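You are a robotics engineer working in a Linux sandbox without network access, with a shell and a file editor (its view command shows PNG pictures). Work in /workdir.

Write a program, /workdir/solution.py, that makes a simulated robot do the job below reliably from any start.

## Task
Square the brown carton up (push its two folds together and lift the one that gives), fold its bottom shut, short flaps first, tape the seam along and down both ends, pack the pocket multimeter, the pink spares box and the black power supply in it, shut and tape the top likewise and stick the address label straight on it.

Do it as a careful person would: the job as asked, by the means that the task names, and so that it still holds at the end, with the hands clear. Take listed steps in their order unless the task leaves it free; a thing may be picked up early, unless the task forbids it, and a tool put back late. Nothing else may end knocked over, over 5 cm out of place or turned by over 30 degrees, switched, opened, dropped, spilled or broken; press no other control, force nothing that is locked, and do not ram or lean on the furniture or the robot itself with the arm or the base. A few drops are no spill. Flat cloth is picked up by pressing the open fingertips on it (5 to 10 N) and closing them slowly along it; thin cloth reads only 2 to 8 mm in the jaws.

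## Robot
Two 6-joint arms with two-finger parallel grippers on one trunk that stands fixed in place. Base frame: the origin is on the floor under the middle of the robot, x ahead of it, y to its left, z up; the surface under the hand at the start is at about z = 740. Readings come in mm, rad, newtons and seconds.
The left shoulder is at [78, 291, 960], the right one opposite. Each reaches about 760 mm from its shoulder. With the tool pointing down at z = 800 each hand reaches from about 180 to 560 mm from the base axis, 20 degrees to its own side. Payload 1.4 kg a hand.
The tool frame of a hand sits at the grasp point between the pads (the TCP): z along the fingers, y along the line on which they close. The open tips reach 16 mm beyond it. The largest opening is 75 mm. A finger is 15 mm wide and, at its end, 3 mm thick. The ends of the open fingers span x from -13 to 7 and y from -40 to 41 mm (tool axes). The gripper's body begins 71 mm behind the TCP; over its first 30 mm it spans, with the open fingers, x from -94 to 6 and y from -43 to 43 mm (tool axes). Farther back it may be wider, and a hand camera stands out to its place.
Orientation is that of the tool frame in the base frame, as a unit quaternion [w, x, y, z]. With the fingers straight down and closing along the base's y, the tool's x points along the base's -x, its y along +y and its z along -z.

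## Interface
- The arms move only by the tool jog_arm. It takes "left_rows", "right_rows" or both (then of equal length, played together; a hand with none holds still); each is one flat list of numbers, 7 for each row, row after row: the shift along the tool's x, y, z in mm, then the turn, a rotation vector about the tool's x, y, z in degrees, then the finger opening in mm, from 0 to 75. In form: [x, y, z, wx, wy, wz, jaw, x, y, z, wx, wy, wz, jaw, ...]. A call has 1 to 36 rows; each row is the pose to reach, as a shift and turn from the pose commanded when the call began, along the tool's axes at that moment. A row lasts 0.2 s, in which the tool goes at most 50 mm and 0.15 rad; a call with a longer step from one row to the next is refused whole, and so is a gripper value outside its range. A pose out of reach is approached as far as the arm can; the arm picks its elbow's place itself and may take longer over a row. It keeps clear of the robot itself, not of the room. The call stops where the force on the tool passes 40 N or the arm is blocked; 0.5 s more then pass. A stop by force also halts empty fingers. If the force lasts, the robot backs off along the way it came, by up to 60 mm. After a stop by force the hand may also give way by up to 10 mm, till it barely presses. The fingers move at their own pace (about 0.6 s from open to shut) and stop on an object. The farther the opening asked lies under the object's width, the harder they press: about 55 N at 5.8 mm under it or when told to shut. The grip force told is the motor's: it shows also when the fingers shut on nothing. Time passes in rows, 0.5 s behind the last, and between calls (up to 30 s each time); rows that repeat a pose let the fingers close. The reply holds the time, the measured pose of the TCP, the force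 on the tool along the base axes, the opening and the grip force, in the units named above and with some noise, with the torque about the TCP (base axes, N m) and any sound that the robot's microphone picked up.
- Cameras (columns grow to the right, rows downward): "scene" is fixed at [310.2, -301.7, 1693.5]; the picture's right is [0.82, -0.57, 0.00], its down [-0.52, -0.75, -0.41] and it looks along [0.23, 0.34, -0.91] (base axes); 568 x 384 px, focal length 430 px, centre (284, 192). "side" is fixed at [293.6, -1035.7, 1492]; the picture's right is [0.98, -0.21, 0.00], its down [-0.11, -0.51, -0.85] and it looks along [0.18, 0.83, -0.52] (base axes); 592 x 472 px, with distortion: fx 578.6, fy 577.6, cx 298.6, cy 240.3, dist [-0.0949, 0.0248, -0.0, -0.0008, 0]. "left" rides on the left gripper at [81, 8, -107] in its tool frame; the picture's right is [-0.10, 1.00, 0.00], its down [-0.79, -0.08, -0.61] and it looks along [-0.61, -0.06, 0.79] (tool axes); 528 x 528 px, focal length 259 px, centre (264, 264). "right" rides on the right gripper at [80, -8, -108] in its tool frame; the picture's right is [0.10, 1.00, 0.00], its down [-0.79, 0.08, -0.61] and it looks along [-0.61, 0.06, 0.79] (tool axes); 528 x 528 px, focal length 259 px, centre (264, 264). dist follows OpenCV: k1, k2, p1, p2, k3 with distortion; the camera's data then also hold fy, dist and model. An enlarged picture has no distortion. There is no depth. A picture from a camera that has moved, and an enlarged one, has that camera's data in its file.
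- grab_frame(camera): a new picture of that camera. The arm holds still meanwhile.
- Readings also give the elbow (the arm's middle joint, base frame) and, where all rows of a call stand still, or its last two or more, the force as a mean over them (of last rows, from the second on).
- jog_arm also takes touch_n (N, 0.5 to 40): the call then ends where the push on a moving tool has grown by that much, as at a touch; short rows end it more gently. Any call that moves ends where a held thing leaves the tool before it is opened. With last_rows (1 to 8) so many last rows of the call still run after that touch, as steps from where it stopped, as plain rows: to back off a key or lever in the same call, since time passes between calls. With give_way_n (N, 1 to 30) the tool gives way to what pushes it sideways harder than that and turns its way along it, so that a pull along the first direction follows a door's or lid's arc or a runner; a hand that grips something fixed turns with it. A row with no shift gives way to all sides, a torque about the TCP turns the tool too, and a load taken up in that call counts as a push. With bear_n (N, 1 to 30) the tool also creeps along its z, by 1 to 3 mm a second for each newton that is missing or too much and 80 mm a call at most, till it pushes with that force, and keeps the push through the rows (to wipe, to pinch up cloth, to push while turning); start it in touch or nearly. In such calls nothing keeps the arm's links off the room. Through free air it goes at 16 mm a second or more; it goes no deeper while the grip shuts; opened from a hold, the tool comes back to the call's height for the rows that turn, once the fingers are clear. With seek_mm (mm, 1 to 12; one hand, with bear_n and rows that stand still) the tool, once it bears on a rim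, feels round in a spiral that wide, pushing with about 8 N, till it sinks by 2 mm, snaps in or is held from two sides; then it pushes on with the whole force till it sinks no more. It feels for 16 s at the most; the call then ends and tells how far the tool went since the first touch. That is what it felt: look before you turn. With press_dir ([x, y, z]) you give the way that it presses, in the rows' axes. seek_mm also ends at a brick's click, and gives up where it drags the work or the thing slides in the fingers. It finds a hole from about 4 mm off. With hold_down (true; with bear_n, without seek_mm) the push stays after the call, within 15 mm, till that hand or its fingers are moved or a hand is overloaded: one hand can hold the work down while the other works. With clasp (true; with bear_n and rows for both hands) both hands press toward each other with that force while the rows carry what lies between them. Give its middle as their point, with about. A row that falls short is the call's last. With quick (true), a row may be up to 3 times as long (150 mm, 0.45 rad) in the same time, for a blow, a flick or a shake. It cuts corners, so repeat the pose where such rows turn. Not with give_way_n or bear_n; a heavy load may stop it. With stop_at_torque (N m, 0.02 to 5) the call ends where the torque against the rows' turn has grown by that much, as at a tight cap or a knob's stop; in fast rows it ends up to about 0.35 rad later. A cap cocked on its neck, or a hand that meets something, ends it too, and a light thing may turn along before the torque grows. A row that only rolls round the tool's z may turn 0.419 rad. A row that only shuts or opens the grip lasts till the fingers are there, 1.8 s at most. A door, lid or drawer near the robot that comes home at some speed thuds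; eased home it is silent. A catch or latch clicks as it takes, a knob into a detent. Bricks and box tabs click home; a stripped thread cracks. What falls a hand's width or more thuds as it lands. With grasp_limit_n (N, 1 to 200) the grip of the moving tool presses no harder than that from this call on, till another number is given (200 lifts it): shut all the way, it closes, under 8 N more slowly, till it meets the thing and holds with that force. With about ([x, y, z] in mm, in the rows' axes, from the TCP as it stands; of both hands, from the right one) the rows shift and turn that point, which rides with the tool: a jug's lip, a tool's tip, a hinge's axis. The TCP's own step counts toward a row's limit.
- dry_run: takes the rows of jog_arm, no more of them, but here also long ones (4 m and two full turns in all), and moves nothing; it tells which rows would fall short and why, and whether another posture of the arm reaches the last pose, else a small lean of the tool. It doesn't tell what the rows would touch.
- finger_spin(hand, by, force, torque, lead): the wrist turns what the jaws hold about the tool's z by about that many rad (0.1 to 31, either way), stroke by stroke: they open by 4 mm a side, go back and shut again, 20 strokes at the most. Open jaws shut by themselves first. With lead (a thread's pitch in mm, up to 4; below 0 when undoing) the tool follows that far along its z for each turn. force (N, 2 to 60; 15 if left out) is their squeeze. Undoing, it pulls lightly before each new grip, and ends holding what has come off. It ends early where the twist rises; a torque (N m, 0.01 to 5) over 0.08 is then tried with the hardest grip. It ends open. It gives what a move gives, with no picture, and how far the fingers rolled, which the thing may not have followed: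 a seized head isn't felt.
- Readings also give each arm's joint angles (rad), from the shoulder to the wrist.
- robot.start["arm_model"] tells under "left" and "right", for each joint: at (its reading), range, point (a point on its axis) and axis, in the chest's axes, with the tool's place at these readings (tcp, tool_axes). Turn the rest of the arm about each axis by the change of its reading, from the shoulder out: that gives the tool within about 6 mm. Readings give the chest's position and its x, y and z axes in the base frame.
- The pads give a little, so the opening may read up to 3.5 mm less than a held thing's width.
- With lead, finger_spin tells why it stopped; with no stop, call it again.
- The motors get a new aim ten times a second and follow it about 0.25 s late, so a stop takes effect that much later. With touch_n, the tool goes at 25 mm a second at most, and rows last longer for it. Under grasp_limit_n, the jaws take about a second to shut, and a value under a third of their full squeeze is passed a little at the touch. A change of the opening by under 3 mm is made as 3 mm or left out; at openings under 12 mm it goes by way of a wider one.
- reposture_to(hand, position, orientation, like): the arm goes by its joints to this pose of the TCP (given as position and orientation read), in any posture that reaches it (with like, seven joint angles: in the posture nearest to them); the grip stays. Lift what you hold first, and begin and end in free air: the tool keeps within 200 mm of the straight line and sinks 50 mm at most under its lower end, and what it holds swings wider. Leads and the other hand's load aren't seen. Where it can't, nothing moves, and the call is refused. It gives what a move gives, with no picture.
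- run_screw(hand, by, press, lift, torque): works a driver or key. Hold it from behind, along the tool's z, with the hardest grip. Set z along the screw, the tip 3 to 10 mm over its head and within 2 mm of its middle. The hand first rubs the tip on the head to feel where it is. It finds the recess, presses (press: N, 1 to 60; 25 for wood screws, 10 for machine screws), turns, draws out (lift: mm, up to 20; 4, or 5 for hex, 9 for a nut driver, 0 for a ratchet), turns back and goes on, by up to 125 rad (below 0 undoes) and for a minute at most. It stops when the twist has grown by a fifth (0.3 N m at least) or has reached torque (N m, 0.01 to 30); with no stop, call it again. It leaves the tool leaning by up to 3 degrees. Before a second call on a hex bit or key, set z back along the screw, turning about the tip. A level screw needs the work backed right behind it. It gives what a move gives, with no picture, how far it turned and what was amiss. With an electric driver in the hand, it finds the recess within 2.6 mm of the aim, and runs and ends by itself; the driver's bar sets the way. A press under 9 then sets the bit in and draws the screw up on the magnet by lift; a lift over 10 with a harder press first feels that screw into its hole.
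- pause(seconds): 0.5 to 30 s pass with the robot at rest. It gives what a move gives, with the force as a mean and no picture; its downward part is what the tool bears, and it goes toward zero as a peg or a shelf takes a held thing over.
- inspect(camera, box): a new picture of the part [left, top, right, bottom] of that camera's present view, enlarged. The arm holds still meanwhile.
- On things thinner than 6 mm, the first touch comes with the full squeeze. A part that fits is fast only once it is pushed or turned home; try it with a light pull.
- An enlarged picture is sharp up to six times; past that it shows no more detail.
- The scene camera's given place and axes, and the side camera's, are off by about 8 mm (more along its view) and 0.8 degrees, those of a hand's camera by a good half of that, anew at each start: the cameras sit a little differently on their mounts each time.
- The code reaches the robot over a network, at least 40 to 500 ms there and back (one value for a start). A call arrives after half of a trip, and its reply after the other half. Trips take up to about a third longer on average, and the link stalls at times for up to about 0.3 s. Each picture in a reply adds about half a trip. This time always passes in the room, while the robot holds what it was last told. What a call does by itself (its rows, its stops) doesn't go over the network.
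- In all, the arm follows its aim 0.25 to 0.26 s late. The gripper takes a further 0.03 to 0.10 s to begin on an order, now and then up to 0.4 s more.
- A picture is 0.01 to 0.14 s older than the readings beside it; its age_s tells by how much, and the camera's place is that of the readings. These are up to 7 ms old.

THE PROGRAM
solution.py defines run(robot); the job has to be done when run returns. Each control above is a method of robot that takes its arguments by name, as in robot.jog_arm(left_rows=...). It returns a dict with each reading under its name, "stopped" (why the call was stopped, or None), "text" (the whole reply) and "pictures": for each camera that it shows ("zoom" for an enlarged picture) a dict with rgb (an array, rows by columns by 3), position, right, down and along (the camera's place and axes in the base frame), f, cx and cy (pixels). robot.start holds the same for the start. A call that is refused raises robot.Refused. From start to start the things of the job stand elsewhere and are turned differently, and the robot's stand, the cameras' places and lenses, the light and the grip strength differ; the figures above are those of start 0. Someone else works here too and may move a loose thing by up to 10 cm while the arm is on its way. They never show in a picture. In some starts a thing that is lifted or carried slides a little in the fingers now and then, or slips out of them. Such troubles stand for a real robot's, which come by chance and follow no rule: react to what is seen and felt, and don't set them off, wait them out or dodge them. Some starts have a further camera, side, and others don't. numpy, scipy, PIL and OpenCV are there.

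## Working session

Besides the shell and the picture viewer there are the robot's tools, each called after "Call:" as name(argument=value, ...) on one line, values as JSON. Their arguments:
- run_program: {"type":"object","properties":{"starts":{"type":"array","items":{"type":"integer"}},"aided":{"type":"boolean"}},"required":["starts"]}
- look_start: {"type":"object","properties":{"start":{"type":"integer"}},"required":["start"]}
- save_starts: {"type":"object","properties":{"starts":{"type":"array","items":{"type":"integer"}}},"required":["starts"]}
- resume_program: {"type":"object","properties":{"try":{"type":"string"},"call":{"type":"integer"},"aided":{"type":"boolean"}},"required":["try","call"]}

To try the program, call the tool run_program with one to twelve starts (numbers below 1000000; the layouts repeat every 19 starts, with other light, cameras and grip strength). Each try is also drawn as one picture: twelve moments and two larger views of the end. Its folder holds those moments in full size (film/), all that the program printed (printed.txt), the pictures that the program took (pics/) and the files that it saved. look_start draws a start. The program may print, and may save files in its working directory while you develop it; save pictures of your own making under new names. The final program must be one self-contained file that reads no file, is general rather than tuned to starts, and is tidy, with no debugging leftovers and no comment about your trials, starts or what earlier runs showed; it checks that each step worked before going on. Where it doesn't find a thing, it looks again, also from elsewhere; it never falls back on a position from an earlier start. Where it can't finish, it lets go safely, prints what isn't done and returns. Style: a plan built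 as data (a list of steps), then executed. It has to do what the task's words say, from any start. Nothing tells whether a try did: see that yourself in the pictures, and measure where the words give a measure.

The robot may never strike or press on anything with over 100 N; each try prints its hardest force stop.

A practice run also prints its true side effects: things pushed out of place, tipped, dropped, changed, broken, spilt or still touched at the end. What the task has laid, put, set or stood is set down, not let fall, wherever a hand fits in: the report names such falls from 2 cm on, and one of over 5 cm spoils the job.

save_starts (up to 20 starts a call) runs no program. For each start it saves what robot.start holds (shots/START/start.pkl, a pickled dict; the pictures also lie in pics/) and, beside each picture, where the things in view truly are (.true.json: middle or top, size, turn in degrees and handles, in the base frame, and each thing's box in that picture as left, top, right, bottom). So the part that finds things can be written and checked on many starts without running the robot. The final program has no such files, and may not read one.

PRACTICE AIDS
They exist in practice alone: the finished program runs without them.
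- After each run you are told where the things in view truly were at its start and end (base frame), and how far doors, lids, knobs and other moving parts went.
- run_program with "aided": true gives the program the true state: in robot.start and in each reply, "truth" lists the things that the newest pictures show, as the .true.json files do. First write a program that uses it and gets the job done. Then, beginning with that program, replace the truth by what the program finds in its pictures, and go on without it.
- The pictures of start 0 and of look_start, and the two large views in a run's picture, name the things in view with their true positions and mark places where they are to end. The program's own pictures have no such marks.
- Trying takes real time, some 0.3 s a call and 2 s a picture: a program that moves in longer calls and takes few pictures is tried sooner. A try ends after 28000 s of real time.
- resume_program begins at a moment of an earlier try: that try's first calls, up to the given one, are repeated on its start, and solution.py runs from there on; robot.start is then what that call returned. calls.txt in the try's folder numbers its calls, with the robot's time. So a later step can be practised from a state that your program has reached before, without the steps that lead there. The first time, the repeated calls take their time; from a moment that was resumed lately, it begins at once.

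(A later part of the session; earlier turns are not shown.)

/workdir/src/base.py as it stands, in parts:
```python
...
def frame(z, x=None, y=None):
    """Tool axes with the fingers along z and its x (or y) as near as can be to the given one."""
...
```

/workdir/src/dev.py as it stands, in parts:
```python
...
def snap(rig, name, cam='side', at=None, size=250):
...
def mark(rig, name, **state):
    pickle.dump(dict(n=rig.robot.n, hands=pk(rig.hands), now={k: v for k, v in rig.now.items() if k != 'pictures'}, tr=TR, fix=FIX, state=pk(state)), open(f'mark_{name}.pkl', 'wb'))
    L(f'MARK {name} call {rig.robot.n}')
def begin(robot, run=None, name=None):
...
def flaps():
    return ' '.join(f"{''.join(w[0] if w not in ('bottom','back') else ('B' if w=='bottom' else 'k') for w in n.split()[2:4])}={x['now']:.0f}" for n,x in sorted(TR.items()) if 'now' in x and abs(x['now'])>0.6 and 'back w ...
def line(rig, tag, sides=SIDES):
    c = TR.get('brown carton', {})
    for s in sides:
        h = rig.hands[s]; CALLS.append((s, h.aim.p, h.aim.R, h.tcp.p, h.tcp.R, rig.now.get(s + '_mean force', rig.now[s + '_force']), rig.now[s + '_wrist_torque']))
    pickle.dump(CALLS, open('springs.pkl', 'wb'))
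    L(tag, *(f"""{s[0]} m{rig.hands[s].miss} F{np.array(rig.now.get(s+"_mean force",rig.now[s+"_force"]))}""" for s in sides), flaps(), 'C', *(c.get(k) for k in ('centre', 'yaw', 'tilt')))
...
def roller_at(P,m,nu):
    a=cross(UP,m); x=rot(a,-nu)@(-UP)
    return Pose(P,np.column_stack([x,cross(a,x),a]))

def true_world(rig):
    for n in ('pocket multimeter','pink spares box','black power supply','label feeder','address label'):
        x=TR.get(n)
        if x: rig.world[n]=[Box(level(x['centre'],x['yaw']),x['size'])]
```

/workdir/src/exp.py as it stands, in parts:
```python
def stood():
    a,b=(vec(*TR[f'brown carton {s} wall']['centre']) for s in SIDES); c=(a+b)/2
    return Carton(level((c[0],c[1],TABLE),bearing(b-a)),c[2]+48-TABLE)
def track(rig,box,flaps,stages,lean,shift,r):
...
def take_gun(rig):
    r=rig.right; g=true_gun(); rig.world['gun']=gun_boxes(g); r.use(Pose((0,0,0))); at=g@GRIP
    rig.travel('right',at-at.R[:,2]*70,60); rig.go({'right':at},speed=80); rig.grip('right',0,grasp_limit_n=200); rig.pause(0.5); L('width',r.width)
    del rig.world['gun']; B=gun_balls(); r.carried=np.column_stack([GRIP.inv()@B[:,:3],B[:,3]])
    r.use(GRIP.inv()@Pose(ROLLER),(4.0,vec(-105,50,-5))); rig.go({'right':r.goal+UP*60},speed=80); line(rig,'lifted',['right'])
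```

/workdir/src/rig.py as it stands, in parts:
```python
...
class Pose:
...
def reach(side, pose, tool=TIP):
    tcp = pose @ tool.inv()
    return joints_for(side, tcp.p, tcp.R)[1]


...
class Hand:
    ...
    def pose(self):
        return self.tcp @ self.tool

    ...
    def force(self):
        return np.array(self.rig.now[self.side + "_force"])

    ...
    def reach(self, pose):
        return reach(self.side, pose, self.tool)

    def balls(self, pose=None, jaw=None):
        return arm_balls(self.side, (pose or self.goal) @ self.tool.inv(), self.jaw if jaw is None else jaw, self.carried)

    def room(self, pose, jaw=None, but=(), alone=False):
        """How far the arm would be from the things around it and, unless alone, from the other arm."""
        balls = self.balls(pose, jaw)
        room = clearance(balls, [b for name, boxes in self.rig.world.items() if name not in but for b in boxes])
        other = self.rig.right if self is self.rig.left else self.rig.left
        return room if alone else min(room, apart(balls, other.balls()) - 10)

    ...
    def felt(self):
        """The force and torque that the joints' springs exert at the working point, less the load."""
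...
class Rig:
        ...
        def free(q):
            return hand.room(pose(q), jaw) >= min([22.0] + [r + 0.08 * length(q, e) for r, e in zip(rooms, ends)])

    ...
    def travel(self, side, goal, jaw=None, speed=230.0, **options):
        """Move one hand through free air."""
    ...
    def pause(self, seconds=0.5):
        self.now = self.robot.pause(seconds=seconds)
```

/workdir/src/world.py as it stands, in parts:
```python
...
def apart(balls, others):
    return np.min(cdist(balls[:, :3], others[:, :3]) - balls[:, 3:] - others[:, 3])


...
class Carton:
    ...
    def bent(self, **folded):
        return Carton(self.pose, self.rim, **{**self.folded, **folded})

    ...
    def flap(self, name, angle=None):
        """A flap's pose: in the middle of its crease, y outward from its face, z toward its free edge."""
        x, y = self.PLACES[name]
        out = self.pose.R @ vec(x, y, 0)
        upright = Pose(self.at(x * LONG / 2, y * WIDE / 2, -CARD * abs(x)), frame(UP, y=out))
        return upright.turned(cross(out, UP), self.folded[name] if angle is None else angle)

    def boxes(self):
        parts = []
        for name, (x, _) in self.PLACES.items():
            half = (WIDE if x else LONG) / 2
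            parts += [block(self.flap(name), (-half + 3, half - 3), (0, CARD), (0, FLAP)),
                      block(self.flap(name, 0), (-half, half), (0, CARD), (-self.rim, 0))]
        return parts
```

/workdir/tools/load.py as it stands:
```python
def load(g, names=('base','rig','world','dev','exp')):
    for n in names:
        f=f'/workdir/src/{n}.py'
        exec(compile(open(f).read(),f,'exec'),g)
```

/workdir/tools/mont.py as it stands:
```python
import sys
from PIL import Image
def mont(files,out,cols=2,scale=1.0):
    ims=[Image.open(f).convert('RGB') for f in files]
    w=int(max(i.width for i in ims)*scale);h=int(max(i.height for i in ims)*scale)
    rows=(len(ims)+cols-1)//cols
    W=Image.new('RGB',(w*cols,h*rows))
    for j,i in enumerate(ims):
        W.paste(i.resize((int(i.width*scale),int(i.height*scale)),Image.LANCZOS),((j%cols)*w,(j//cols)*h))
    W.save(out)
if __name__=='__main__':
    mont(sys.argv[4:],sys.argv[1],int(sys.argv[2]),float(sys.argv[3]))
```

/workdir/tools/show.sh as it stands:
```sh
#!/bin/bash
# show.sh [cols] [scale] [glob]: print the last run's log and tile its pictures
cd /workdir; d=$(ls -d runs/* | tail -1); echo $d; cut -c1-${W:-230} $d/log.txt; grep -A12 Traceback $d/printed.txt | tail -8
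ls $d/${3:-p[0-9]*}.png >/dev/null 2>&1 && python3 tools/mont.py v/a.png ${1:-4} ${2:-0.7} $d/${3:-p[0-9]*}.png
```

```bash
cd /workdir && tools/show.sh 3 0.9
```

```text
runs/033_start10
apart [158, 112, 93, 69, 56, 49, 46, 44]
45 l m[12.2  4.9  4. ] F[3.6 4.8 5.7] r m[-13.1  -4.9  -0.1] F[-8.6 -4.1  4.7] kB=30 kt=2 fB=21 ft=-1 lB=96 lw=88 rB=88 C [356.0, -145.0, 864.0] -63.0 90
92 l m[ -4.7  10.4 -11.6] F[ 1.4 -1.2  2. ] r m[-6.2 -3.3  2.6] F[-2.6 -1.1 14.3] kB=45 kt=5 fB=11 ft=-6 lB=99 lw=90 rB=87 C [398.0, -131.0, 864.0] -59.0 90
held l m[ -5.4  10.8 -12.3] F[ 1.2 -0.9  1.5] r m[-6.  -3.   2.5] F[-2.1 -1.6 14.6] kB=45 kt=5 fB=11 ft=-6 lB=99 lw=90 rB=87 C [398.0, -131.0, 864.0] -59.0 90
off l m[ 0.3  0.9 -0.5] F[-1.9  1.4 -1.4] r m[-0.5  0.1 -1.1] F[-1.2  0.3 -1. ] kB=41 kt=2 fB=9 ft=-2 lB=96 lw=90 rB=87 C [399.0, -131.0, 864.0] -59.0 90
MARK long call 75
width 22.2
lifted r m[-0.3 -1.2 -2.8] F[-0.1 -0.1 -5.3] kB=41 kt=2 fB=9 ft=-2 lB=96 lw=90 rB=87 C [403.0, -132.0, 864.0] -58.0 90
hold l m[-23.1  20.1 -26.3] F[-2.1  0.7  2.6] kB=41 kt=2 fB=8 ft=-1 lB=126 lt=1 lw=89 rB=87 C [359.0, -87.0, 864.0] -77.0 90
reach 0.8661327921937636 23.989985304235212
by l m[-23.2  20.1 -26.5] F[-1.6  0.2  2.7] r m[-1.   0.9  1.4] F[ 0.9 -0.3 -3.9] kB=41 kt=2 fB=8 ft=-1 lB=126 lt=1 lw=89 rB=87 C [359.0, -87.0, 864.0] -77.0 90
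{'name': 'blue tape gun', 'centre': [572.0, -266.0, 999.0], 'size': [307.0, 125.0, 58.0], 'yaw': 76.0, 'tilt': 95, 'foot_top_z': [838.0, 1159.0], 'handles': [[560.0, -262.0, 1093.0]]}
MARK by call 86
```

View /workdir/v/a.png

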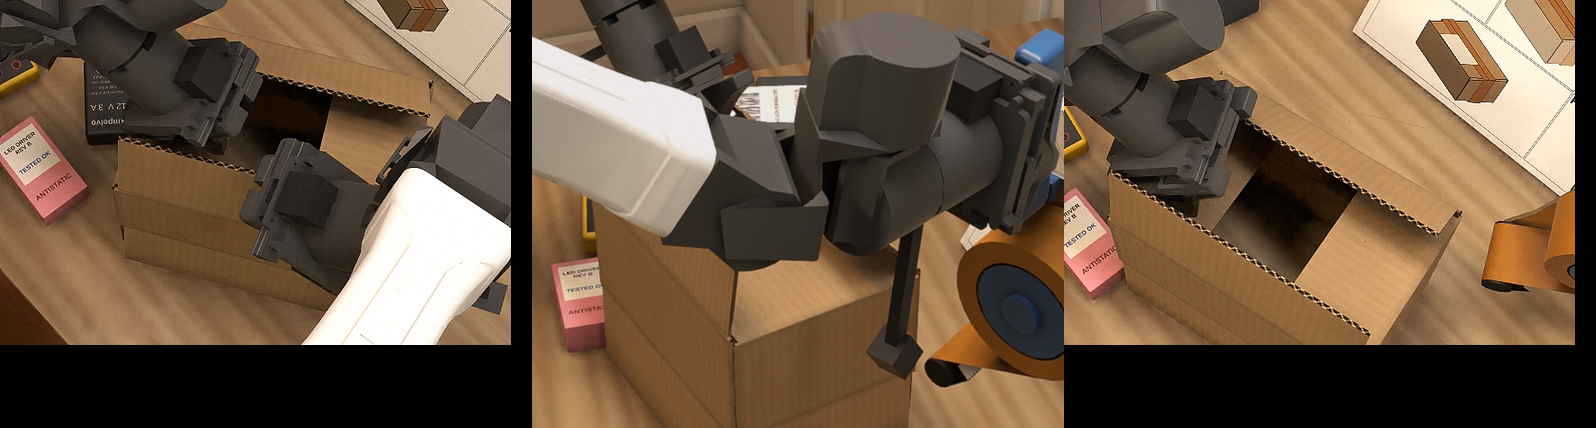

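View /workdir/runs/033_start10/film.png

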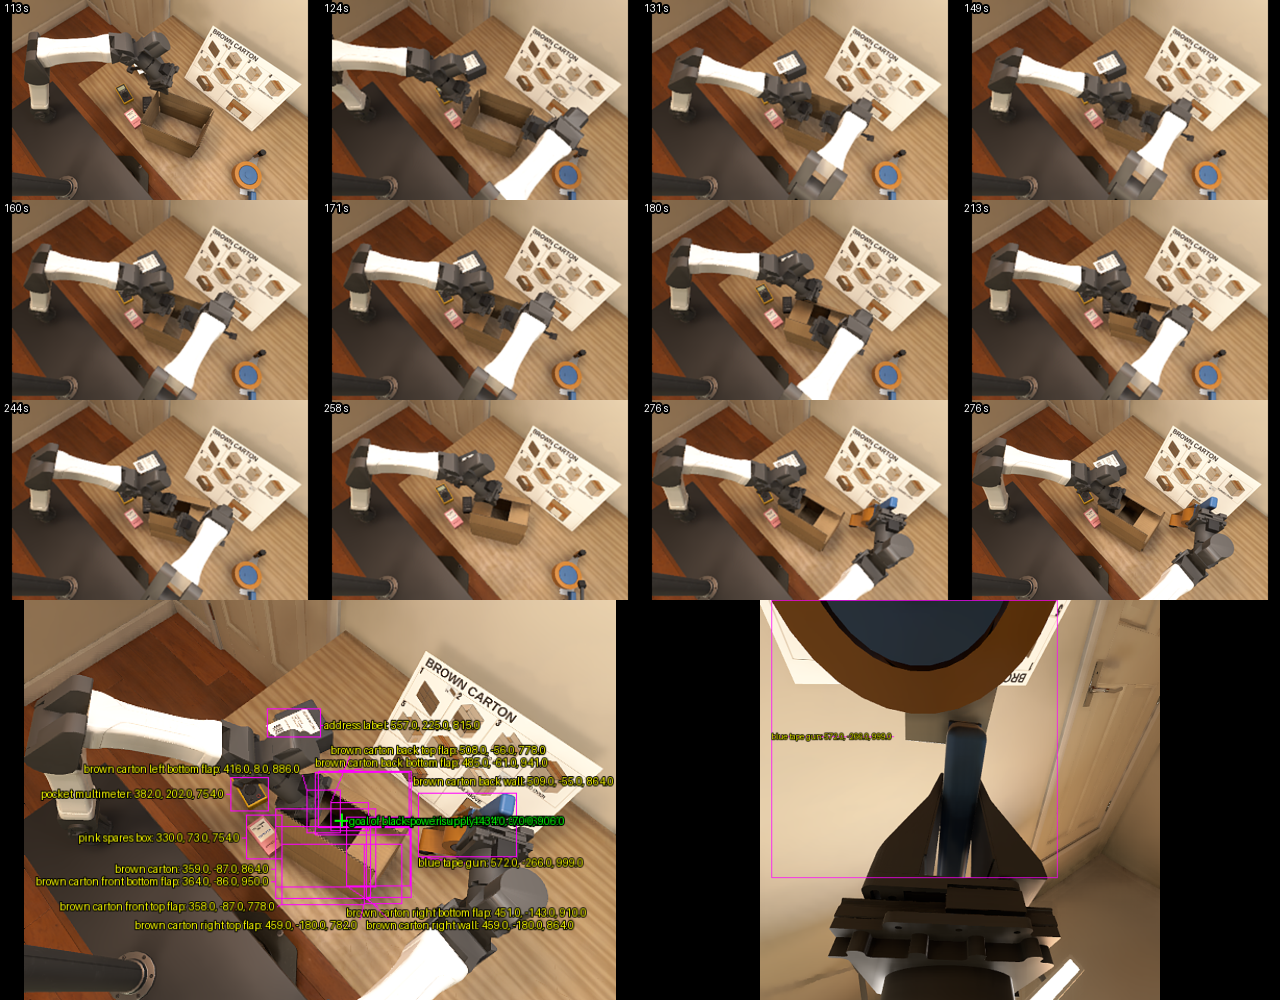

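```bash
cd /workdir && cut -c1-200 runs/031*/log.txt; echo; cut -c1-200 runs/032*/log.txt; cat runs/032*/solution.py; cat runs/031*/solution.py
```

```text
[ 419.5 -114.   740. ] 172.0
apart [219, 172, 136, 112, 76, 52, 39, 38, 48, 65]
by l m[ 0.1 -0.4  1. ] F[0.1 0.4 0.3] r m[-1.  -0.9 -0.7] F[-3.4  0.7 -1.4] kB=1 ft=1 lw=87 C [347.0, -141.0, 864.0] -67.0 90
half l m[-7.2 13.9 -5.7] F[-0.9  3.5  2.8] r m[-3.  -7.4  0.2] F[ 1.5 -4.4  1.1] ft=1 lB=36 lw=86 rB=35 C [346.0, -137.0, 864.0] -67.0 90
down l m[ 6.1 -6.6  5.1] F[ 2.9 -3.8  2. ] r m[-26.    2.1  12.3] F[-3.5  1.6  2.7] kB=-1 fB=-2 ft=1 lB=125 lw=91 rB=120 C [344.0, -140.0, 864.0] -68.0 90
off l m[ 1.3  1.1 -1.1] F[ 2.5 -2.9  1.6] r m[-10.3   3.    0.1] F[2.3 0.2 0.1] kB=-1 fB=-2 ft=1 lB=66 lw=90 rB=63 C [345.0, -137.0, 864.0] -67.0 90
MARK short call 59
apart [161, 122, 92, 79, 67, 61, 56, 55]
by l m[-0.6  0.3  1.7] F[-0.2  0.1  1.1] r m[-0.1  0.3  0.2] F[-0.  -0.4  1.3] kB=-1 fB=-2 ft=1 lB=66 lw=90 rB=63 C [345.0, -137.0, 864.0] -67.0 90
half l m[32.8 10.3 14.1] F[8.9 7.9 8.4] r m[-29.9  -8.6   5.1] F[-9.7 -7.6  9.7] kB=6 kt=1 fB=6 lB=66 lw=90 rB=64 C [348.0, -143.0, 864.0] -64.0 90
down l m[68.7 11.8 49.3] F[ 6.7 17.5 20.2] r m[-41.7 -12.   14.4] F[-11.  -10.1  16.5] kB=6 kt=18 fB=6 ft=-6 lB=66 lw=90 rB=64 C [371.0, -153.0, 863.0] -57.0 91
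off l m[10.9  0.7  6.5] F[-1.6  2.8  0.8] r m[-9.5 -5.9 -3.4] F[ 0.2 -1.4 -0.5] kB=6 kt=4 fB=4 lB=66 lw=90 rB=64 C [366.0, -168.0, 864.0] -49.0 90
MARK folded call 66

apart [218, 171, 135, 110, 76, 52, 39, 39, 47, 61, 24, 2]
45 l m[-4.6  8.6 -3.6] F[-4.1  6.2  1. ] r m[ 3.1 -5.6 -2.1] F[-1.6 -3.8  0.5] ft=1 lB=38 lw=86 rB=38 C [347.0, -139.0, 864.0] -67.0 90
85 l m[-5.4  8.8 -2.6] F[-1.2  2.4  6.8] r m[ 3.6 -5.2 -1.6] F[-1.6 -2.2  3. ] kB=-1 fB=-2 ft=1 lB=83 lw=87 rB=78 C [348.0, -141.0, 864.0] -67.0 90
135 l m[-5.   4.6 -4.2] F[ 2.7 -4.4  1.6] r m[ 3.2 -2.5 -0.6] F[-1.1  2.1  2.9] kB=-1 fB=-2 ft=1 lB=142 lw=88 rB=130 C [348.0, -141.0, 864.0] -67.0 90
off l m[-0.3 -0.  -0.5] F[-0.6 -0.2 -2.1] r m[ 0.2  0.3 -1. ] F[ 0.4  0.1 -0.6] kB=-1 fB=-2 ft=1 lB=75 lw=87 rB=68 C [348.0, -141.0, 864.0] -67.0 90
135 l m[-4.9  5.3 -4.5] F[ 2.5 -4.1  1.5] r m[ 3.2 -2.5 -0.9] F[-1.2  2.   3.4] kB=-1 fB=-2 ft=1 lB=143 lw=87 rB=130 C [348.0, -141.0, 864.0] -67.0 90
held l m[-5.1  5.5 -4.6] F[ 1.3 -2.9  1.4] r m[ 3.  -2.7 -1.4] F[-1.4  1.5  2.5] kB=-1 fB=-2 ft=1 lB=143 lw=87 rB=131 C [348.0, -141.0, 864.0] -67.0 90
off l m[-0.2  0.3 -0.9] F[ 0.  -0.6 -1.4] r m[-0.3  1.1 -0.3] F[2.9 0.6 0.1] kB=-1 fB=-2 ft=1 lB=87 lw=87 rB=79 C [348.0, -141.0, 864.0] -67.0 90
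148 l m[-6.3  6.1 -1.7] F[-1.4  0.4  0.9] r m[ 3.9 -2.  -0.7] F[1.6 1.6 1.5] kB=-1 fB=-2 ft=1 lB=154 lw=87 rB=140 C [348.0, -141.0, 864.0] -67.0 90
160 l m[-7.6  8.9  0.5] F[-0.7  0.5  1.6] r m[ 3.9 -5.1 -0.2] F[2.7 1.4 0.7] kB=-1 fB=-2 ft=1 lB=168 lw=87 rB=153 C [348.0, -141.0, 864.0] -67.0 90
off l m[-0.6  0.9 -0.4] F[-0.1 -0.  -1.6] r m[-0.5  1.3 -0.7] F[ 2.4  0.3 -0.2] kB=-1 fB=-2 ft=1 lB=96 lw=87 rB=87 C [348.0, -141.0, 864.0] -67.0 90
later l m[-0.5  0.9 -0. ] F[ 0.  -0.4 -0.7] r m[-0.5  1.   0.3] F[1.3 0.2 0.2] kB=-1 fB=-2 ft=1 lB=96 lw=87 rB=87 C [348.0, -141.0, 864.0] -67.0 90
MARK short call 67
import sys; sys.path.insert(0,'/workdir/tools')
from load import load; load(globals())
def stood():
    a,b=(vec(*TR[f'brown carton {s} wall']['centre']) for s in SIDES); c=(a+b)/2
    return Carton(level((c[0],c[1],TABLE),bearing(b-a)),c[2]+48-TABLE)
def track(rig,box,flaps,stages,lean,shift,r):
    keys=[]
    for a,off,F in stages:
        key={}
        for side,name in flaps.items():
            n=box.pose.R[:,0]*(1 if side=='left' else -1); face=box.flap(name,a); le=min(lean,168-a)
            want=Pose(face@vec(0,CARD+off,r)-n*shift,frame(n*sin(le)-UP*cos(le),x=-n))
            key[side]=rig.hands[side].ease(want,0,near=keys[-1][side] if keys else None,carton=box.bent(**dict.fromkeys(flaps.values(),a)).boxes())
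            key[side+'_push']=-face.R[:,1]*F
        keys.append(key)
    return keys
def run(robot):
    rig,S=begin(robot,'030','stood'); true_world(rig)
    box=stood(); rig.world['carton']=box.boxes()
    A=(10,25,45,65,85,105,120,135,148,160)
    K=dict(zip((-2,-1)+A,track(rig,box,{'left':'left','right':'right'},[(0,40,0),(0,12,0)]+[(a,4,3.5*min(1,a/55)) for a in A],33,0,56)))
    free=lambda k:{**k,'left_push':UP*0,'right_push':UP*0}
    L('apart',[round(apart(rig.left.balls(k['left']),rig.right.balls(k['right']))) for k in K.values()])
    for s in SIDES: rig.travel(s,K[-2][s],0)
    rig.go(*[K[a] for a in (-1,10,25,45)],speed=60); line(rig,'45')
    rig.go(*[K[a] for a in (65,85)],speed=60); line(rig,'85')
    rig.go(*[K[a] for a in (105,120,135)],speed=60); line(rig,'135')
    rig.go(*[free(K[a]) for a in (120,105,85,65)],speed=80); line(rig,'off')
    rig.go(*[K[a] for a in (85,105,120,135)],speed=60); line(rig,'135'); rig.pause(12); line(rig,'held')
    rig.go(*[free(K[a]) for a in (120,105,85,65)],speed=80); line(rig,'off')
    rig.go(*[K[a] for a in (85,105,120,135,148)],speed=60); line(rig,'148')
    rig.go(K[160],speed=60); line(rig,'160'); snap(rig,'down','scene',box.at(),250)
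    rig.go(*[free(K[a]) for a in (148,135,120,105,85,65)],speed=80); line(rig,'off'); rig.pause(10); line(rig,'later')
    mark(rig,'short',box=box)
import sys; sys.path.insert(0,'/workdir/tools')
from load import load; load(globals())
def stood():
    a,b=(vec(*TR[f'brown carton {s} wall']['centre']) for s in SIDES); c=(a+b)/2
    return Carton(level((c[0],c[1],TABLE),bearing(b-a)),c[2]+48-TABLE)
def fold_pair(rig,box,flaps,angles,lean,shift,r):
    def track(side,stages):
        hand,name=rig.hands[side],flaps[side]; n=box.pose.R[:,0]*(1 if side=='left' else -1); out=[]
        for a,off in stages:
            want=Pose(box.flap(name,a)@vec(0,CARD+off,r)-n*shift,frame(n*sin(lean)-UP*cos(lean),x=-n))
            out.append(hand.ease(want,0,near=out[-1] if out else None,carton=box.bent(**dict.fromkeys(flaps.values(),a)).boxes()))

        return out
    stages=[(0,40),(0,12)]+[(a,4) for a in angles]
    T={s:track(s,stages) for s in SIDES}; keys=[{s:T[s][i] for s in SIDES} for i in range(len(stages))]
    rig.world['carton']=box.boxes()
    for s in SIDES: rig.travel(s,T[s][0],0)
    L('apart',[round(apart(rig.left.balls(k['left']),rig.right.balls(k['right']))) for k in keys])
    line(rig,'by')
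    for h in rig.hands.values(): h.trim()
    rig.go(*keys[1:5],speed=60); line(rig,'half')
    rig.go(*keys[5:],speed=50); line(rig,'down'); snap(rig,'down','scene',box.at(),250)
    rig.go(*keys[-2:2:-1],speed=80); line(rig,'off')
    box.folded.update(dict.fromkeys(flaps.values(),min(135,angles[-1])-45)); rig.world['carton']=box.boxes()
def run(robot):
    rig,S=begin(robot,'030','stood'); true_world(rig)
    box=stood(); L(box.pose.p,box.rim)
    fold_pair(rig,box,{'left':'left','right':'right'},(10,25,45,65,85,105,122,138),33,0,56)
    mark(rig,'short',box=box)
    fold_pair(rig,box,{'left':'far','right':'near'},(10,25,45,65,82,95),48,30,52)
    snap(rig,'off','side',box.at(),250)
    mark(rig,'folded',box=box)
```

```bash
cd /workdir
cat > solution.py <<'E'
import sys; sys.path.insert(0,'/workdir/tools')
from load import load; load(globals())
def run(robot):
    rig,S=begin(robot,'032','short'); true_world(rig); l,r=rig.left,rig.right
    box=stood().bent(left=90,right=90); rig.world['carton']=box.boxes(); u,t=box.pose.R[:,0],box.pose.R[:,1]
    A=(10,25,45,65,80,92)
    K=dict(zip((-2,-1)+A,track(rig,box,{'left':'far','right':'near'},[(0,40,0),(0,12,0)]+[(a,3,7.5*min(1,a/28)) for a in A],48,20,58)))
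    L('apart',[round(apart(rig.left.balls(k['left']),rig.right.balls(k['right']))) for k in K.values()])
    for s in SIDES: rig.travel(s,K[-2][s],0)
    rig.go(*[K[a] for a in (-1,10,25)],speed=60); line(rig,'25')
    rig.go(K[45],speed=60); line(rig,'45')
    rig.go(K[65],speed=60); line(rig,'65')
    rig.go(*[K[a] for a in (80,92)],speed=60); line(rig,'92'); rig.pause(30); line(rig,'held'); rig.pause(30); line(rig,'held'); snap(rig,'long','scene',box.at(),200)
    rig.go(*[free(K[a]) for a in (80,65,45)],{s:K[45][s]+UP*15 for s in SIDES},speed=80); line(rig,'off')
    a=TR['brown carton back bottom flap']['now']; box=stood().bent(left=90,right=90,near=a,far=a); rig.world['carton']=box.boxes(); u,t=box.pose.R[:,0],box.pose.R[:,1]
    mark(rig,'long',box=box)
    if min(a,TR['brown carton front bottom flap']['now'])<40: return
    take_gun(rig)
    R=frame(u*sin(45)-UP*cos(45),x=-u)
    def both(a,off,F):
        p=box.flap('far',a)@vec(0,CARD+off,56)-box.at(); return {'left':Pose(box.at(-70,0,p[2]),R),'left_jaw':2*(p@t)-3,'left_push':-UP*F}
    k=both(a-8,8,0); rig.travel('left',k['left']+UP*25,k['left_jaw']); rig.go(k,both(a,2,0),both(a+12,2,6),both(80,2,12),both(90,2,16),speed=40); line(rig,'hold',['left'])
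    box=stood().bent(left=90,right=90,near=90,far=90); rig.world['carton']=box.boxes()
    g=roller_at(box.at(113.5+12+25,0,-50),-u,8); L('reach',r.reach(g),r.room(g))
    rig.travel('right',g); line(rig,'by'); L(TR['blue tape gun']); snap(rig,'by','side',box.at(),200); snap(rig,'by','scene',box.at(),200)
    mark(rig,'by',box=box)
E
python3 tools/fake.py
```

```text
fake ok
```

Call:
resume_program(try="032_start10", call=67, aided=true)

```text
start 10: the program ran to its end; ended at 283 s after 22 calls; force stops 0; side effects: ship carton back bottom is still touched; ship carton front bottom is still touched; ship gun is still touched; picture: runs/034_start10/film.png
truly, at the start (base frame, mm): brown carton middle [430.0, -145.0, 742.0], turned -79.0 degrees; pocket multimeter middle [382.0, 202.0, 754.0], turned -12.0 degrees; brown carton inside top [389.0, -154.0, 818.0], turned -79.0 degrees; pink spares box middle [331.0, 70.0, 754.0], turned -5.0 degrees; black power supply middle [424.0, 75.0, 755.0], turned 140.0 degrees; address label middle [557.0, 225.0, 815.0], turned -106.0 degrees; brown carton left bottom flap middle [343.0, -127.0, 748.0], turned to 0.0 degrees (shut 90.0, open 0.0); brown carton front bottom flap middle [346.0, -162.0, 742.0], turned to 0.0 degrees (shut 90.0, open 0.0); brown carton left wall middle [423.0, -111.0, 748.0], turned to 2.0 degrees (shut 90.0, open 0.0); brown carton left top flap middle [504.0, -95.0, 748.0], turned to 0.0 degrees (shut 90.0, open 0.0); brown carton front top flap middle [515.0, -129.0, 742.0], turned to 0.0 degrees (shut 90.0, open 0.0); brown carton back bottom flap middle [374.0, -309.0, 751.0], turned to 0.0 degrees (shut 90.0, open 0.0); brown carton back wall middle [459.0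, -293.0, 751.0], turned to 178.0 degrees (shut 90.0, open 0.0); label feeder middle [582.0, 218.0, 777.0], turned -106.0 degrees; brown carton right bottom flap middle [385.0, -343.0, 744.0], turned to -0.0 degrees (shut 90.0, open 0.0); brown carton right wall middle [466.0, -327.0, 744.0], turned to 2.0 degrees (shut 90.0, open 0.0)
truly, at the end (base frame, mm): brown carton middle [351.0, -143.0, 864.0], turned -64.0 degrees; pocket multimeter middle [382.0, 202.0, 754.0], turned -12.0 degrees; brown carton inside top [420.0, -110.0, 906.0], turned -64.0 degrees; pink spares box middle [331.0, 70.0, 754.0], turned -5.0 degrees; address label middle [557.0, 225.0, 815.0], turned -106.0 degrees; brown carton left bottom flap middle [388.0, -47.0, 904.0], turned to 95.9 degrees (shut 90.0, open 0.0); brown carton left wall middle [373.0, -12.0, 864.0], turned to 87.4 degrees (shut 90.0, open 0.0); blue tape gun middle [518.0, -309.0, 999.0], turned 68.0 degrees; brown carton front bottom flap middle [385.0, -127.0, 912.0], turned to 90.3 degrees (shut 90.0, open 0.0); brown carton back bottom flap middle [458.0, -99.0, 912.0], turned to 90.3 degrees (shut 90.0, open 0.0); brown carton back wall middle [492.0, -82.0, 864.0], turned to 92.6 degrees (shut 90.0, open 0.0); brown carton left top flap middle [373.0, -12.0, 782.0], turned to -0.0 degrees (shut 90.0, open 0.0); brown carton right bottom flap middle [455.0, -178.0, 908.0], turned to 90.2 degrees (shut 90.0, open 0.0); brown carton front top flap middle [351.0, -143.0, 778.0], turned to 0.5 degrees (shut 90.0, open 0.0); brown carton back top flap middle [491.0, -82.0, 778.0], turned to 0.7 degrees (shut 90.0, open 0.0); brown carton right wall middle [471.0, -213.0, 864.0], turned to 87.4 degrees (shut 90.0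, open 0.0)
truly, parts that move: brown carton left bottom flap turns from 90 (shut) to 0 (open) degrees: 0 at the start, 0 to 96 on the way, 95.9 at the end; brown carton front bottom flap turns from 90 (shut) to 0 (open) degrees: 0 at the start, -1.5 to 90.5 on the way, 90.3 at the end; brown carton left wall turns from 90 (shut) to 0 (open) degrees: 2 at the start, 2 to 87.6 on the way, 87.4 at the end; brown carton left top flap turns from 90 (shut) to 0 (open) degrees: 0 at the start, 0 to 0 on the way, -0 at the end; brown carton front top flap turns from 90 (shut) to 0 (open) degrees: 0 at the start, -0.2 to 0.9 on the way, 0.5 at the end; brown carton back bottom flap turns from 90 (shut) to 0 (open) degrees: 0 at the start, -1 to 90.4 on the way, 90.3 at the end; brown carton back wall turns from 90 (shut) to 0 (open) degrees: 178 at the start, 92.4 to 178 on the way, 92.6 at the end; brown carton right bottom flap turns from 90 (shut) to 0 (open) degrees: -0 at the start, -0 to 91.3 on the way, 90.2 at the end
```

```bash
cd /workdir && tools/show.sh 3 0.9
```

```text
runs/034_start10
apart [154, 105, 85, 59, 46, 38, 34, 33]
25 l m[-0.1  2.8 -1.3] F[5.6 3.6 3.7] r m[ 2.9 -1.1 -1.2] F[-6.4 -3.5  1.9] kB=20 fB=22 ft=1 lB=96 lw=88 rB=88 C [351.0, -144.0, 864.0] -64.0 90
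45 l m[-2.6  1.6 -5. ] F[ 8.1 -1.1  4.6] r m[ 3.3 -1.1 -2.9] F[-8.8 -1.6  2.5] kB=48 fB=44 ft=1 lB=96 lw=88 rB=89 C [352.0, -144.0, 864.0] -64.0 90
65 l m[-10.1   6.4 -11.2] F[ 4.4 -1.5  5.6] r m[ 2.7 -1.7 -3.3] F[-4.4 -0.7  4.7] kB=77 kt=1 fB=64 lB=96 lw=88 rB=89 C [353.0, -144.0, 864.0] -64.0 90
92 l m[1.  1.2 0.1] F[ 0.4 -0.2  9.4] r m[-0.1 -2.5 -1.5] F[-1.1 -1.6  9.4] kB=90 kt=1 fB=90 lB=96 lw=88 rB=91 C [353.0, -144.0, 864.0] -64.0 90
held l m[0.7 0.8 0. ] F[0.1 0.1 9.5] r m[-0.1 -2.4 -1.5] F[-0.3 -1.4  9.8] kB=90 kt=1 fB=90 lB=96 lw=88 rB=91 C [353.0, -144.0, 864.0] -64.0 90
held l m[0.8 0.6 0. ] F[-0.1  0.1  9.4] r m[-0.1 -2.3 -1.5] F[-0.1 -1.6  9.7] kB=90 kt=1 fB=90 lB=96 lw=88 rB=91 C [353.0, -144.0, 864.0] -64.0 90
off l m[ 0.4  1.2 -0.7] F[-1.8  0.8 -1.2] r m[-0.4  0.7 -0.8] F[ 0.5  0.1 -1. ] kB=53 kt=1 fB=53 lB=96 lw=87 rB=90 C [353.0, -143.0, 864.0] -64.0 90
MARK long call 77
width 21.8
lifted r m[-0.9 -0.2 -2.2] F[-1.3  0.9 -5.5] kB=53 kt=1 fB=53 lB=96 lw=87 rB=90 C [353.0, -143.0, 864.0] -64.0 90
hold l m[-11.5   8.9 -10.4] F[-2.   2.9 21.1] kB=90 kt=1 fB=90 lB=96 lw=87 rB=90 C [351.0, -143.0, 864.0] -64.0 90
reach 0.8296871396107862 24.93581274332631
by l m[-11.4   8.7 -10.3] F[-2.4  3.4 21.3] r m[-0.7  0.5  1.4] F[ 1.8 -0.9 -4. ] kB=90 kt=1 fB=90 lB=96 lw=87 rB=90 C [351.0, -143.0, 864.0] -64.0 90
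{'name': 'blue tape gun', 'centre': [518.0, -309.0, 999.0], 'size': [307.0, 125.0, 58.0], 'yaw': 68.0, 'tilt': 96, 'foot_top_z': [838.0, 1159.0], 'handles': [[506.0, -305.0, 1093.0]]}
MARK by call 89
```

View /workdir/v/a.png

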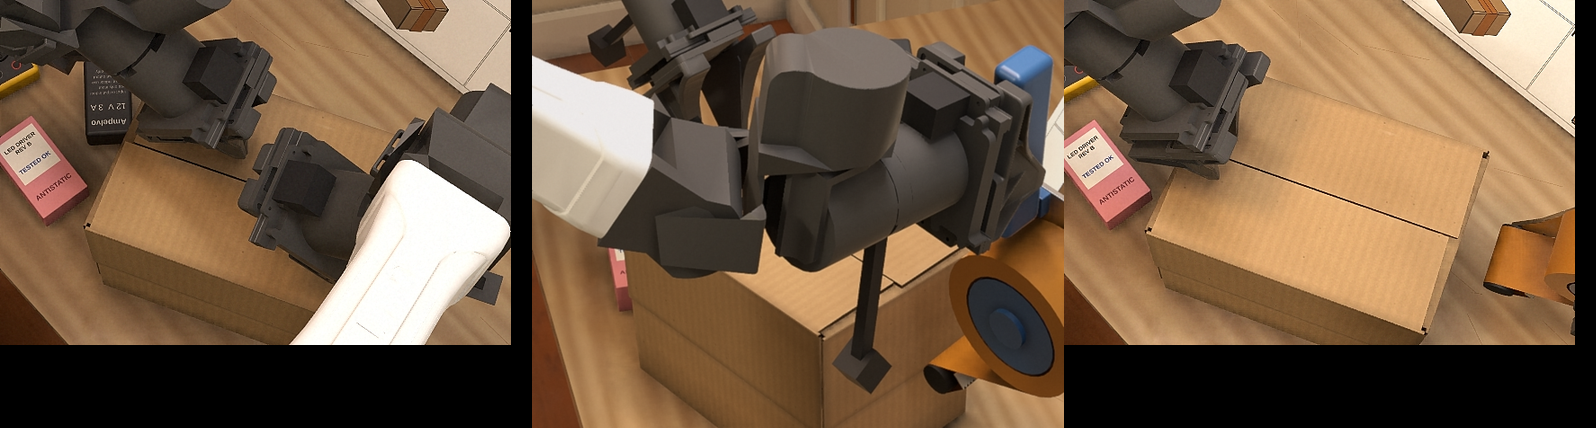

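```bash
cd /workdir
cat > solution.py <<'E'
import sys; sys.path.insert(0,'/workdir/tools')
from load import load; load(globals())
def run(robot):
    rig,S=begin(robot,'034','by'); true_world(rig); l,r=rig.left,rig.right
    box=stood().bent(left=90,right=90,near=90,far=90); u,t=box.pose.R[:,0],box.pose.R[:,1]
    def key(x,z,nu,n,F): return {'right':roller_at(box.at(x,0,z),-u,nu),'right_push':n*F}
    def tell(tag):
        line(rig,tag,['right']); g=TR['blue tape gun']; L('    roller',box.pose.inv()@r.pose.p-UP*box.rim,'felt',r.felt()[:3]@box.pose.R,[n for n in TR if 'tape' in n or 'strip' in n],[x for x in rig.now['text'].splitlines() if 'sound' in x.lower() or 'heard' in x.lower()])
    rig.go(key(125,-50,12,-u,0),speed=40); tell('touch')
    rig.go(key(125,-50,12,-u,6),speed=30); tell('press'); rig.pause(1)
    rig.go(key(125,-25,12,-u,6),speed=30); tell('up1')
    rig.go(key(125,0,12,-u,6),speed=30); tell('up2'); snap(rig,'up','side',box.at(113,0,-20),110)
    rig.go(*[key(113+12*cos(a),2+13*sin(a),12-a/9,-u*cos(a)-UP*sin(a),6) for a in (30,60,90)],speed=30); tell('corner')
    rig.go(key(70,15,-10,-UP,6),speed=30); tell('top1'); snap(rig,'top','side',box.at(113,0,-20),110); snap(rig,'top','scene',box.at(90,0,0),130)
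    L('room',r.room(r.goal,but=('carton',)))
    mark(rig,'top',box=box)
E
python3 tools/fake.py
```

```text
fake ok
```

Call:
resume_program(try="034_start10", call=89, aided=true)

```text
start 10: the program ran to its end; ended at 301 s after 10 calls; force stops 0; side effects: ship carton back bottom is still touched; ship carton front bottom is still touched; ship gun is still touched; picture: runs/035_start10/film.png
truly, at the start (base frame, mm): brown carton middle [430.0, -145.0, 742.0], turned -79.0 degrees; pocket multimeter middle [382.0, 202.0, 754.0], turned -12.0 degrees; brown carton inside top [389.0, -154.0, 818.0], turned -79.0 degrees; pink spares box middle [331.0, 70.0, 754.0], turned -5.0 degrees; black power supply middle [424.0, 75.0, 755.0], turned 140.0 degrees; address label middle [557.0, 225.0, 815.0], turned -106.0 degrees; brown carton left bottom flap middle [343.0, -127.0, 748.0], turned to 0.0 degrees (shut 90.0, open 0.0); brown carton front bottom flap middle [346.0, -162.0, 742.0], turned to 0.0 degrees (shut 90.0, open 0.0); brown carton left wall middle [423.0, -111.0, 748.0], turned to 2.0 degrees (shut 90.0, open 0.0); brown carton left top flap middle [504.0, -95.0, 748.0], turned to 0.0 degrees (shut 90.0, open 0.0); brown carton front top flap middle [515.0, -129.0, 742.0], turned to 0.0 degrees (shut 90.0, open 0.0); brown carton back bottom flap middle [374.0, -309.0, 751.0], turned to 0.0 degrees (shut 90.0, open 0.0); brown carton back wall middle [459.0, -293.0, 751.0], turned to 178.0 degrees (shut 90.0, open 0.0); label feeder middle [582.0, 218.0, 777.0], turned -106.0 degrees; brown carton right bottom flap middle [385.0, -343.0, 744.0], turned to -0.0 degrees (shut 90.0, open 0.0); brown carton right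 wall middle [466.0, -327.0, 744.0], turned to 2.0 degrees (shut 90.0, open 0.0)
truly, at the end (base frame, mm): brown carton middle [351.0, -143.0, 864.0], turned -64.0 degrees; pocket multimeter middle [382.0, 202.0, 754.0], turned -12.0 degrees; brown carton inside top [420.0, -110.0, 906.0], turned -64.0 degrees; pink spares box middle [331.0, 70.0, 754.0], turned -5.0 degrees; address label middle [557.0, 225.0, 815.0], turned -106.0 degrees; brown carton left bottom flap middle [388.0, -47.0, 904.0], turned to 95.9 degrees (shut 90.0, open 0.0); brown carton left wall middle [373.0, -12.0, 864.0], turned to 87.4 degrees (shut 90.0, open 0.0); blue tape gun middle [465.0, -228.0, 1070.0], turned -60.0 degrees; brown carton front bottom flap middle [385.0, -126.0, 912.0], turned to 90.4 degrees (shut 90.0, open 0.0); brown carton back bottom flap middle [458.0, -99.0, 912.0], turned to 90.3 degrees (shut 90.0, open 0.0); brown carton back wall middle [492.0, -82.0, 864.0], turned to 92.6 degrees (shut 90.0, open 0.0); brown carton left top flap middle [373.0, -12.0, 781.0], turned to -0.0 degrees (shut 90.0, open 0.0); brown carton right bottom flap middle [455.0, -178.0, 908.0], turned to 90.7 degrees (shut 90.0, open 0.0); brown carton front top flap middle [351.0, -143.0, 778.0], turned to 0.5 degrees (shut 90.0, open 0.0); brown carton back top flap middle [492.0, -82.0, 778.0], turned to 0.8 degrees (shut 90.0, open 0.0); brown carton right wall middle [471.0, -213.0, 864.0], turned to 87.4 degrees (shut 90.0, open 0.0)
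truly, parts that move: brown carton left bottom flap turns from 90 (shut) to 0 (open) degrees: 0 at the start, 0 to 96 on the way, 95.9 at the end; brown carton front bottom flap turns from 90 (shut) to 0 (open) degrees: 0 at the start, -1.5 to 90.5 on the way, 90.4 at the end; brown carton left wall turns from 90 (shut) to 0 (open) degrees: 2 at the start, 2 to 87.6 on the way, 87.4 at the end; brown carton left top flap turns from 90 (shut) to 0 (open) degrees: 0 at the start, 0 to 0 on the way, -0 at the end; brown carton front top flap turns from 90 (shut) to 0 (open) degrees: 0 at the start, -0.2 to 0.9 on the way, 0.5 at the end; brown carton back bottom flap turns from 90 (shut) to 0 (open) degrees: 0 at the start, -1 to 90.4 on the way, 90.3 at the end; brown carton back wall turns from 90 (shut) to 0 (open) degrees: 178 at the start, 92.4 to 178 on the way, 92.6 at the end; brown carton right bottom flap turns from 90 (shut) to 0 (open) degrees: -0 at the start, -0 to 91.3 on the way, 90.7 at the end
```

```bash
cd /workdir && tools/show.sh 3 0.9
```

```text
runs/035_start10
touch r m[-1.6  0.8  1.2] F[ 2. -1. -3.] kB=90 kt=1 fB=90 lB=96 lw=87 rB=90 C [351.0, -143.0, 864.0] -64.0 90
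    roller [123.5  -1.1 -48.8] felt [-0.2  2.6 -2.6] ['blue tape gun'] []
press r m[-7.7  6.9  0.8] F[ 2.3 -4.7 -3.7] kB=90 kt=1 fB=90 lB=96 lw=87 rB=90 C [351.0, -143.0, 864.0] -64.0 90
    roller [115.5  -3.8 -49.2] felt [-5.8  1.3 -1.9] ['blue tape gun'] []
up1 r m[-9.6  6.8 -2.8] F[ 1.7 -4.7 -6.5] kB=90 kt=1 fB=90 lB=96 lw=87 rB=90 C [351.0, -143.0, 864.0] -64.0 90
    roller [114.6  -5.6 -27.8] felt [-4.9 -1.1  1.2] ['blue tape gun'] ['heard: rip']
up2 r m[-10.8   6.4  -2.9] F[ 1.8 -3.8 -6.5] kB=90 kt=1 fB=90 lB=96 lw=87 rB=90 C [351.0, -143.0, 864.0] -64.0 90
    roller [114.5  -6.8  -2.9] felt [-4.8  1.2  0.1] ['blue tape gun'] ['heard: rip']
corner r m[-18.8 -11.5 -21.3] F[ 1.8 -1.3 -4.8] kB=90 kt=1 fB=90 lB=96 lw=87 rB=91 C [351.0, -143.0, 864.0] -64.0 90
    roller [115.  -21.9  -6.3] felt [-1.3  0.9 -1.9] ['blue tape gun'] []
top1 r m[ -3.3 -43.1 -14.3] F[ 2.6 -4.8 -1.1] kB=90 kt=1 fB=90 lB=96 lw=87 rB=91 C [351.0, -143.0, 864.0] -64.0 90
    roller [107.2 -22.    0.7] felt [-4.9  2.7 -2.1] ['blue tape gun'] ['heard: rip']
room 107.24825271869398
MARK top call 99
```

View /workdir/v/a.png

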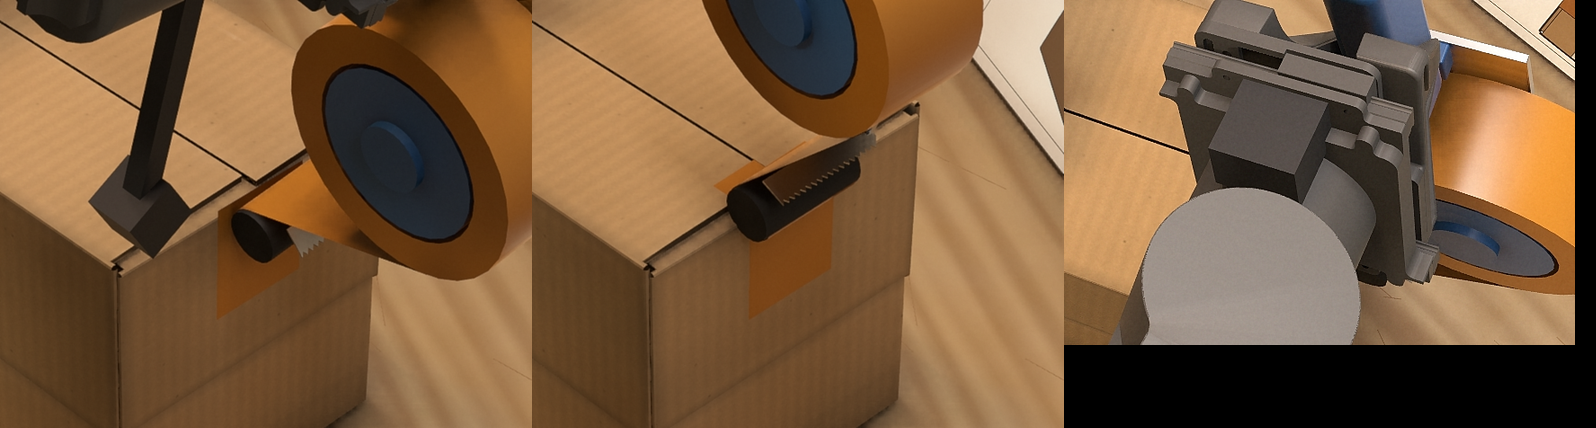

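```bash
cd /workdir
cat > solution.py <<'E'
import sys; sys.path.insert(0,'/workdir/tools')
from load import load; load(globals())
def run(robot):
    rig,S=begin(robot,'034','by'); true_world(rig); l,r=rig.left,rig.right
    box=stood().bent(left=90,right=90,near=90,far=90); u,t=box.pose.R[:,0],box.pose.R[:,1]
    def key(x,z,nu,n,F,y=6): return {'right':roller_at(box.at(x,y,z),-u,nu),'right_push':n*F}
    def tell(tag):
        c=TR['brown carton']; L(tag,'roller',box.pose.inv()@r.pose.p-UP*box.rim,'felt',r.felt()[:3]@box.pose.R,'F',r.force@box.pose.R,[x[7:] for x in rig.now['text'].splitlines() if 'heard' in x.lower()],flaps(),c['centre'],c['yaw'],c['tilt'])
    rig.go(key(120,-38,12,-u,0),speed=40); tell('touch')
    rig.go(key(116,-38,12,-u,5),speed=30); tell('press')
    for z in (-10,10,22,34):
        rig.go(key(116,z,12,-u,5),speed=30); tell(f'up{z}')
    rig.go(key(98,40,8,-u,2),speed=30); tell('over'); snap(rig,'over','side',box.at(113,0,-20),110); snap(rig,'over','left')
    rig.go(key(92,30,5,-UP,3),key(90,28,5,-UP,8),speed=30); tell('down')
    for x,nu in ((50,-5),(10,-10)):
        rig.go(key(x,28,nu,-UP,8),speed=30); tell(f'top{x}')
    L('room',r.room(r.goal)); snap(rig,'top','side',box.at(60,0,-20),130);  snap(rig,'top','left')
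    mark(rig,'top',box=box)
    rig.go({'left':l.goal+UP*25,'left_push':UP*0},speed=40); tell('left off')
    rig.go({'left':l.goal+UP*30-u*120},speed=80); tell('left away'); snap(rig,'free','side',box.at(0,0,-20),180); snap(rig,'free','left')
    mark(rig,'free',box=box)
E
python3 tools/fake.py
```

```text
fake ok
```

Call:
resume_program(try="034_start10", call=89, aided=true)

```text
start 10: the program ran to its end; ended at 315 s after 18 calls; force stops 0; side effects: ship gun is still touched; picture: runs/036_start10/film.png
truly, at the start (base frame, mm): brown carton middle [430.0, -145.0, 742.0], turned -79.0 degrees; pocket multimeter middle [382.0, 202.0, 754.0], turned -12.0 degrees; brown carton inside top [389.0, -154.0, 818.0], turned -79.0 degrees; pink spares box middle [331.0, 70.0, 754.0], turned -5.0 degrees; black power supply middle [424.0, 75.0, 755.0], turned 140.0 degrees; address label middle [557.0, 225.0, 815.0], turned -106.0 degrees; brown carton left bottom flap middle [343.0, -127.0, 748.0], turned to 0.0 degrees (shut 90.0, open 0.0); brown carton front bottom flap middle [346.0, -162.0, 742.0], turned to 0.0 degrees (shut 90.0, open 0.0); brown carton left wall middle [423.0, -111.0, 748.0], turned to 2.0 degrees (shut 90.0, open 0.0); brown carton left top flap middle [504.0, -95.0, 748.0], turned to 0.0 degrees (shut 90.0, open 0.0); brown carton front top flap middle [515.0, -129.0, 742.0], turned to 0.0 degrees (shut 90.0, open 0.0); brown carton back bottom flap middle [374.0, -309.0, 751.0], turned to 0.0 degrees (shut 90.0, open 0.0); brown carton back wall middle [459.0, -293.0, 751.0], turned to 178.0 degrees (shut 90.0, open 0.0); label feeder middle [582.0, 218.0, 777.0], turned -106.0 degrees; brown carton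 right bottom flap middle [385.0, -343.0, 744.0], turned to -0.0 degrees (shut 90.0, open 0.0); brown carton right wall middle [466.0, -327.0, 744.0], turned to 2.0 degrees (shut 90.0, open 0.0)
truly, at the end (base frame, mm): brown carton middle [351.0, -143.0, 864.0], turned -64.0 degrees; pocket multimeter middle [382.0, 202.0, 754.0], turned -12.0 degrees; brown carton inside top [420.0, -110.0, 906.0], turned -64.0 degrees; pink spares box middle [331.0, 70.0, 754.0], turned -5.0 degrees; black power supply middle [425.0, 77.0, 755.0], turned 140.0 degrees; address label middle [557.0, 225.0, 815.0], turned -106.0 degrees; blue tape gun middle [436.0, -146.0, 1075.0], turned -54.0 degrees; brown carton left wall middle [373.0, -12.0, 864.0], turned to 87.4 degrees (shut 90.0, open 0.0); brown carton left bottom flap middle [388.0, -47.0, 904.0], turned to 95.9 degrees (shut 90.0, open 0.0); brown carton front bottom flap middle [386.0, -126.0, 912.0], turned to 90.5 degrees (shut 90.0, open 0.0); brown carton back bottom flap middle [458.0, -99.0, 912.0], turned to 90.3 degrees (shut 90.0, open 0.0); brown carton left top flap middle [373.0, -12.0, 782.0], turned to -0.0 degrees (shut 90.0, open 0.0); brown carton right bottom flap middle [455.0, -178.0, 907.0], turned to 91.3 degrees (shut 90.0, open 0.0); brown carton back wall middle [492.0, -82.0, 864.0], turned to 92.6 degrees (shut 90.0, open 0.0); brown carton right wall middle [471.0, -213.0, 864.0], turned to 87.4 degrees (shut 90.0, open 0.0); brown carton front top flap middle [351.0, -143.0, 778.0], turned to 0.4 degrees (shut 90.0, open 0.0)
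truly, parts that move: brown carton left bottom flap turns from 90 (shut) to 0 (open) degrees: 0 at the start, 0 to 95.9 on the way, 95.9 at the end; brown carton front bottom flap turns from 90 (shut) to 0 (open) degrees: 0 at the start, 0 to 90.5 on the way, 90.5 at the end; brown carton left wall turns from 90 (shut) to 0 (open) degrees: 2 at the start, 2 to 87.4 on the way, 87.4 at the end; brown carton left top flap turns from 90 (shut) to 0 (open) degrees: 0 at the start, 0 to 0 on the way, -0 at the end; brown carton front top flap turns from 90 (shut) to 0 (open) degrees: 0 at the start, 0 to 0.5 on the way, 0.4 at the end; brown carton back bottom flap turns from 90 (shut) to 0 (open) degrees: 0 at the start, 0 to 90.4 on the way, 90.3 at the end; brown carton back wall turns from 90 (shut) to 0 (open) degrees: 178 at the start, 92.6 to 178 on the way, 92.6 at the end; brown carton right bottom flap turns from 90 (shut) to 0 (open) degrees: -0 at the start, -0 to 91.3 on the way, 91.3 at the end
```

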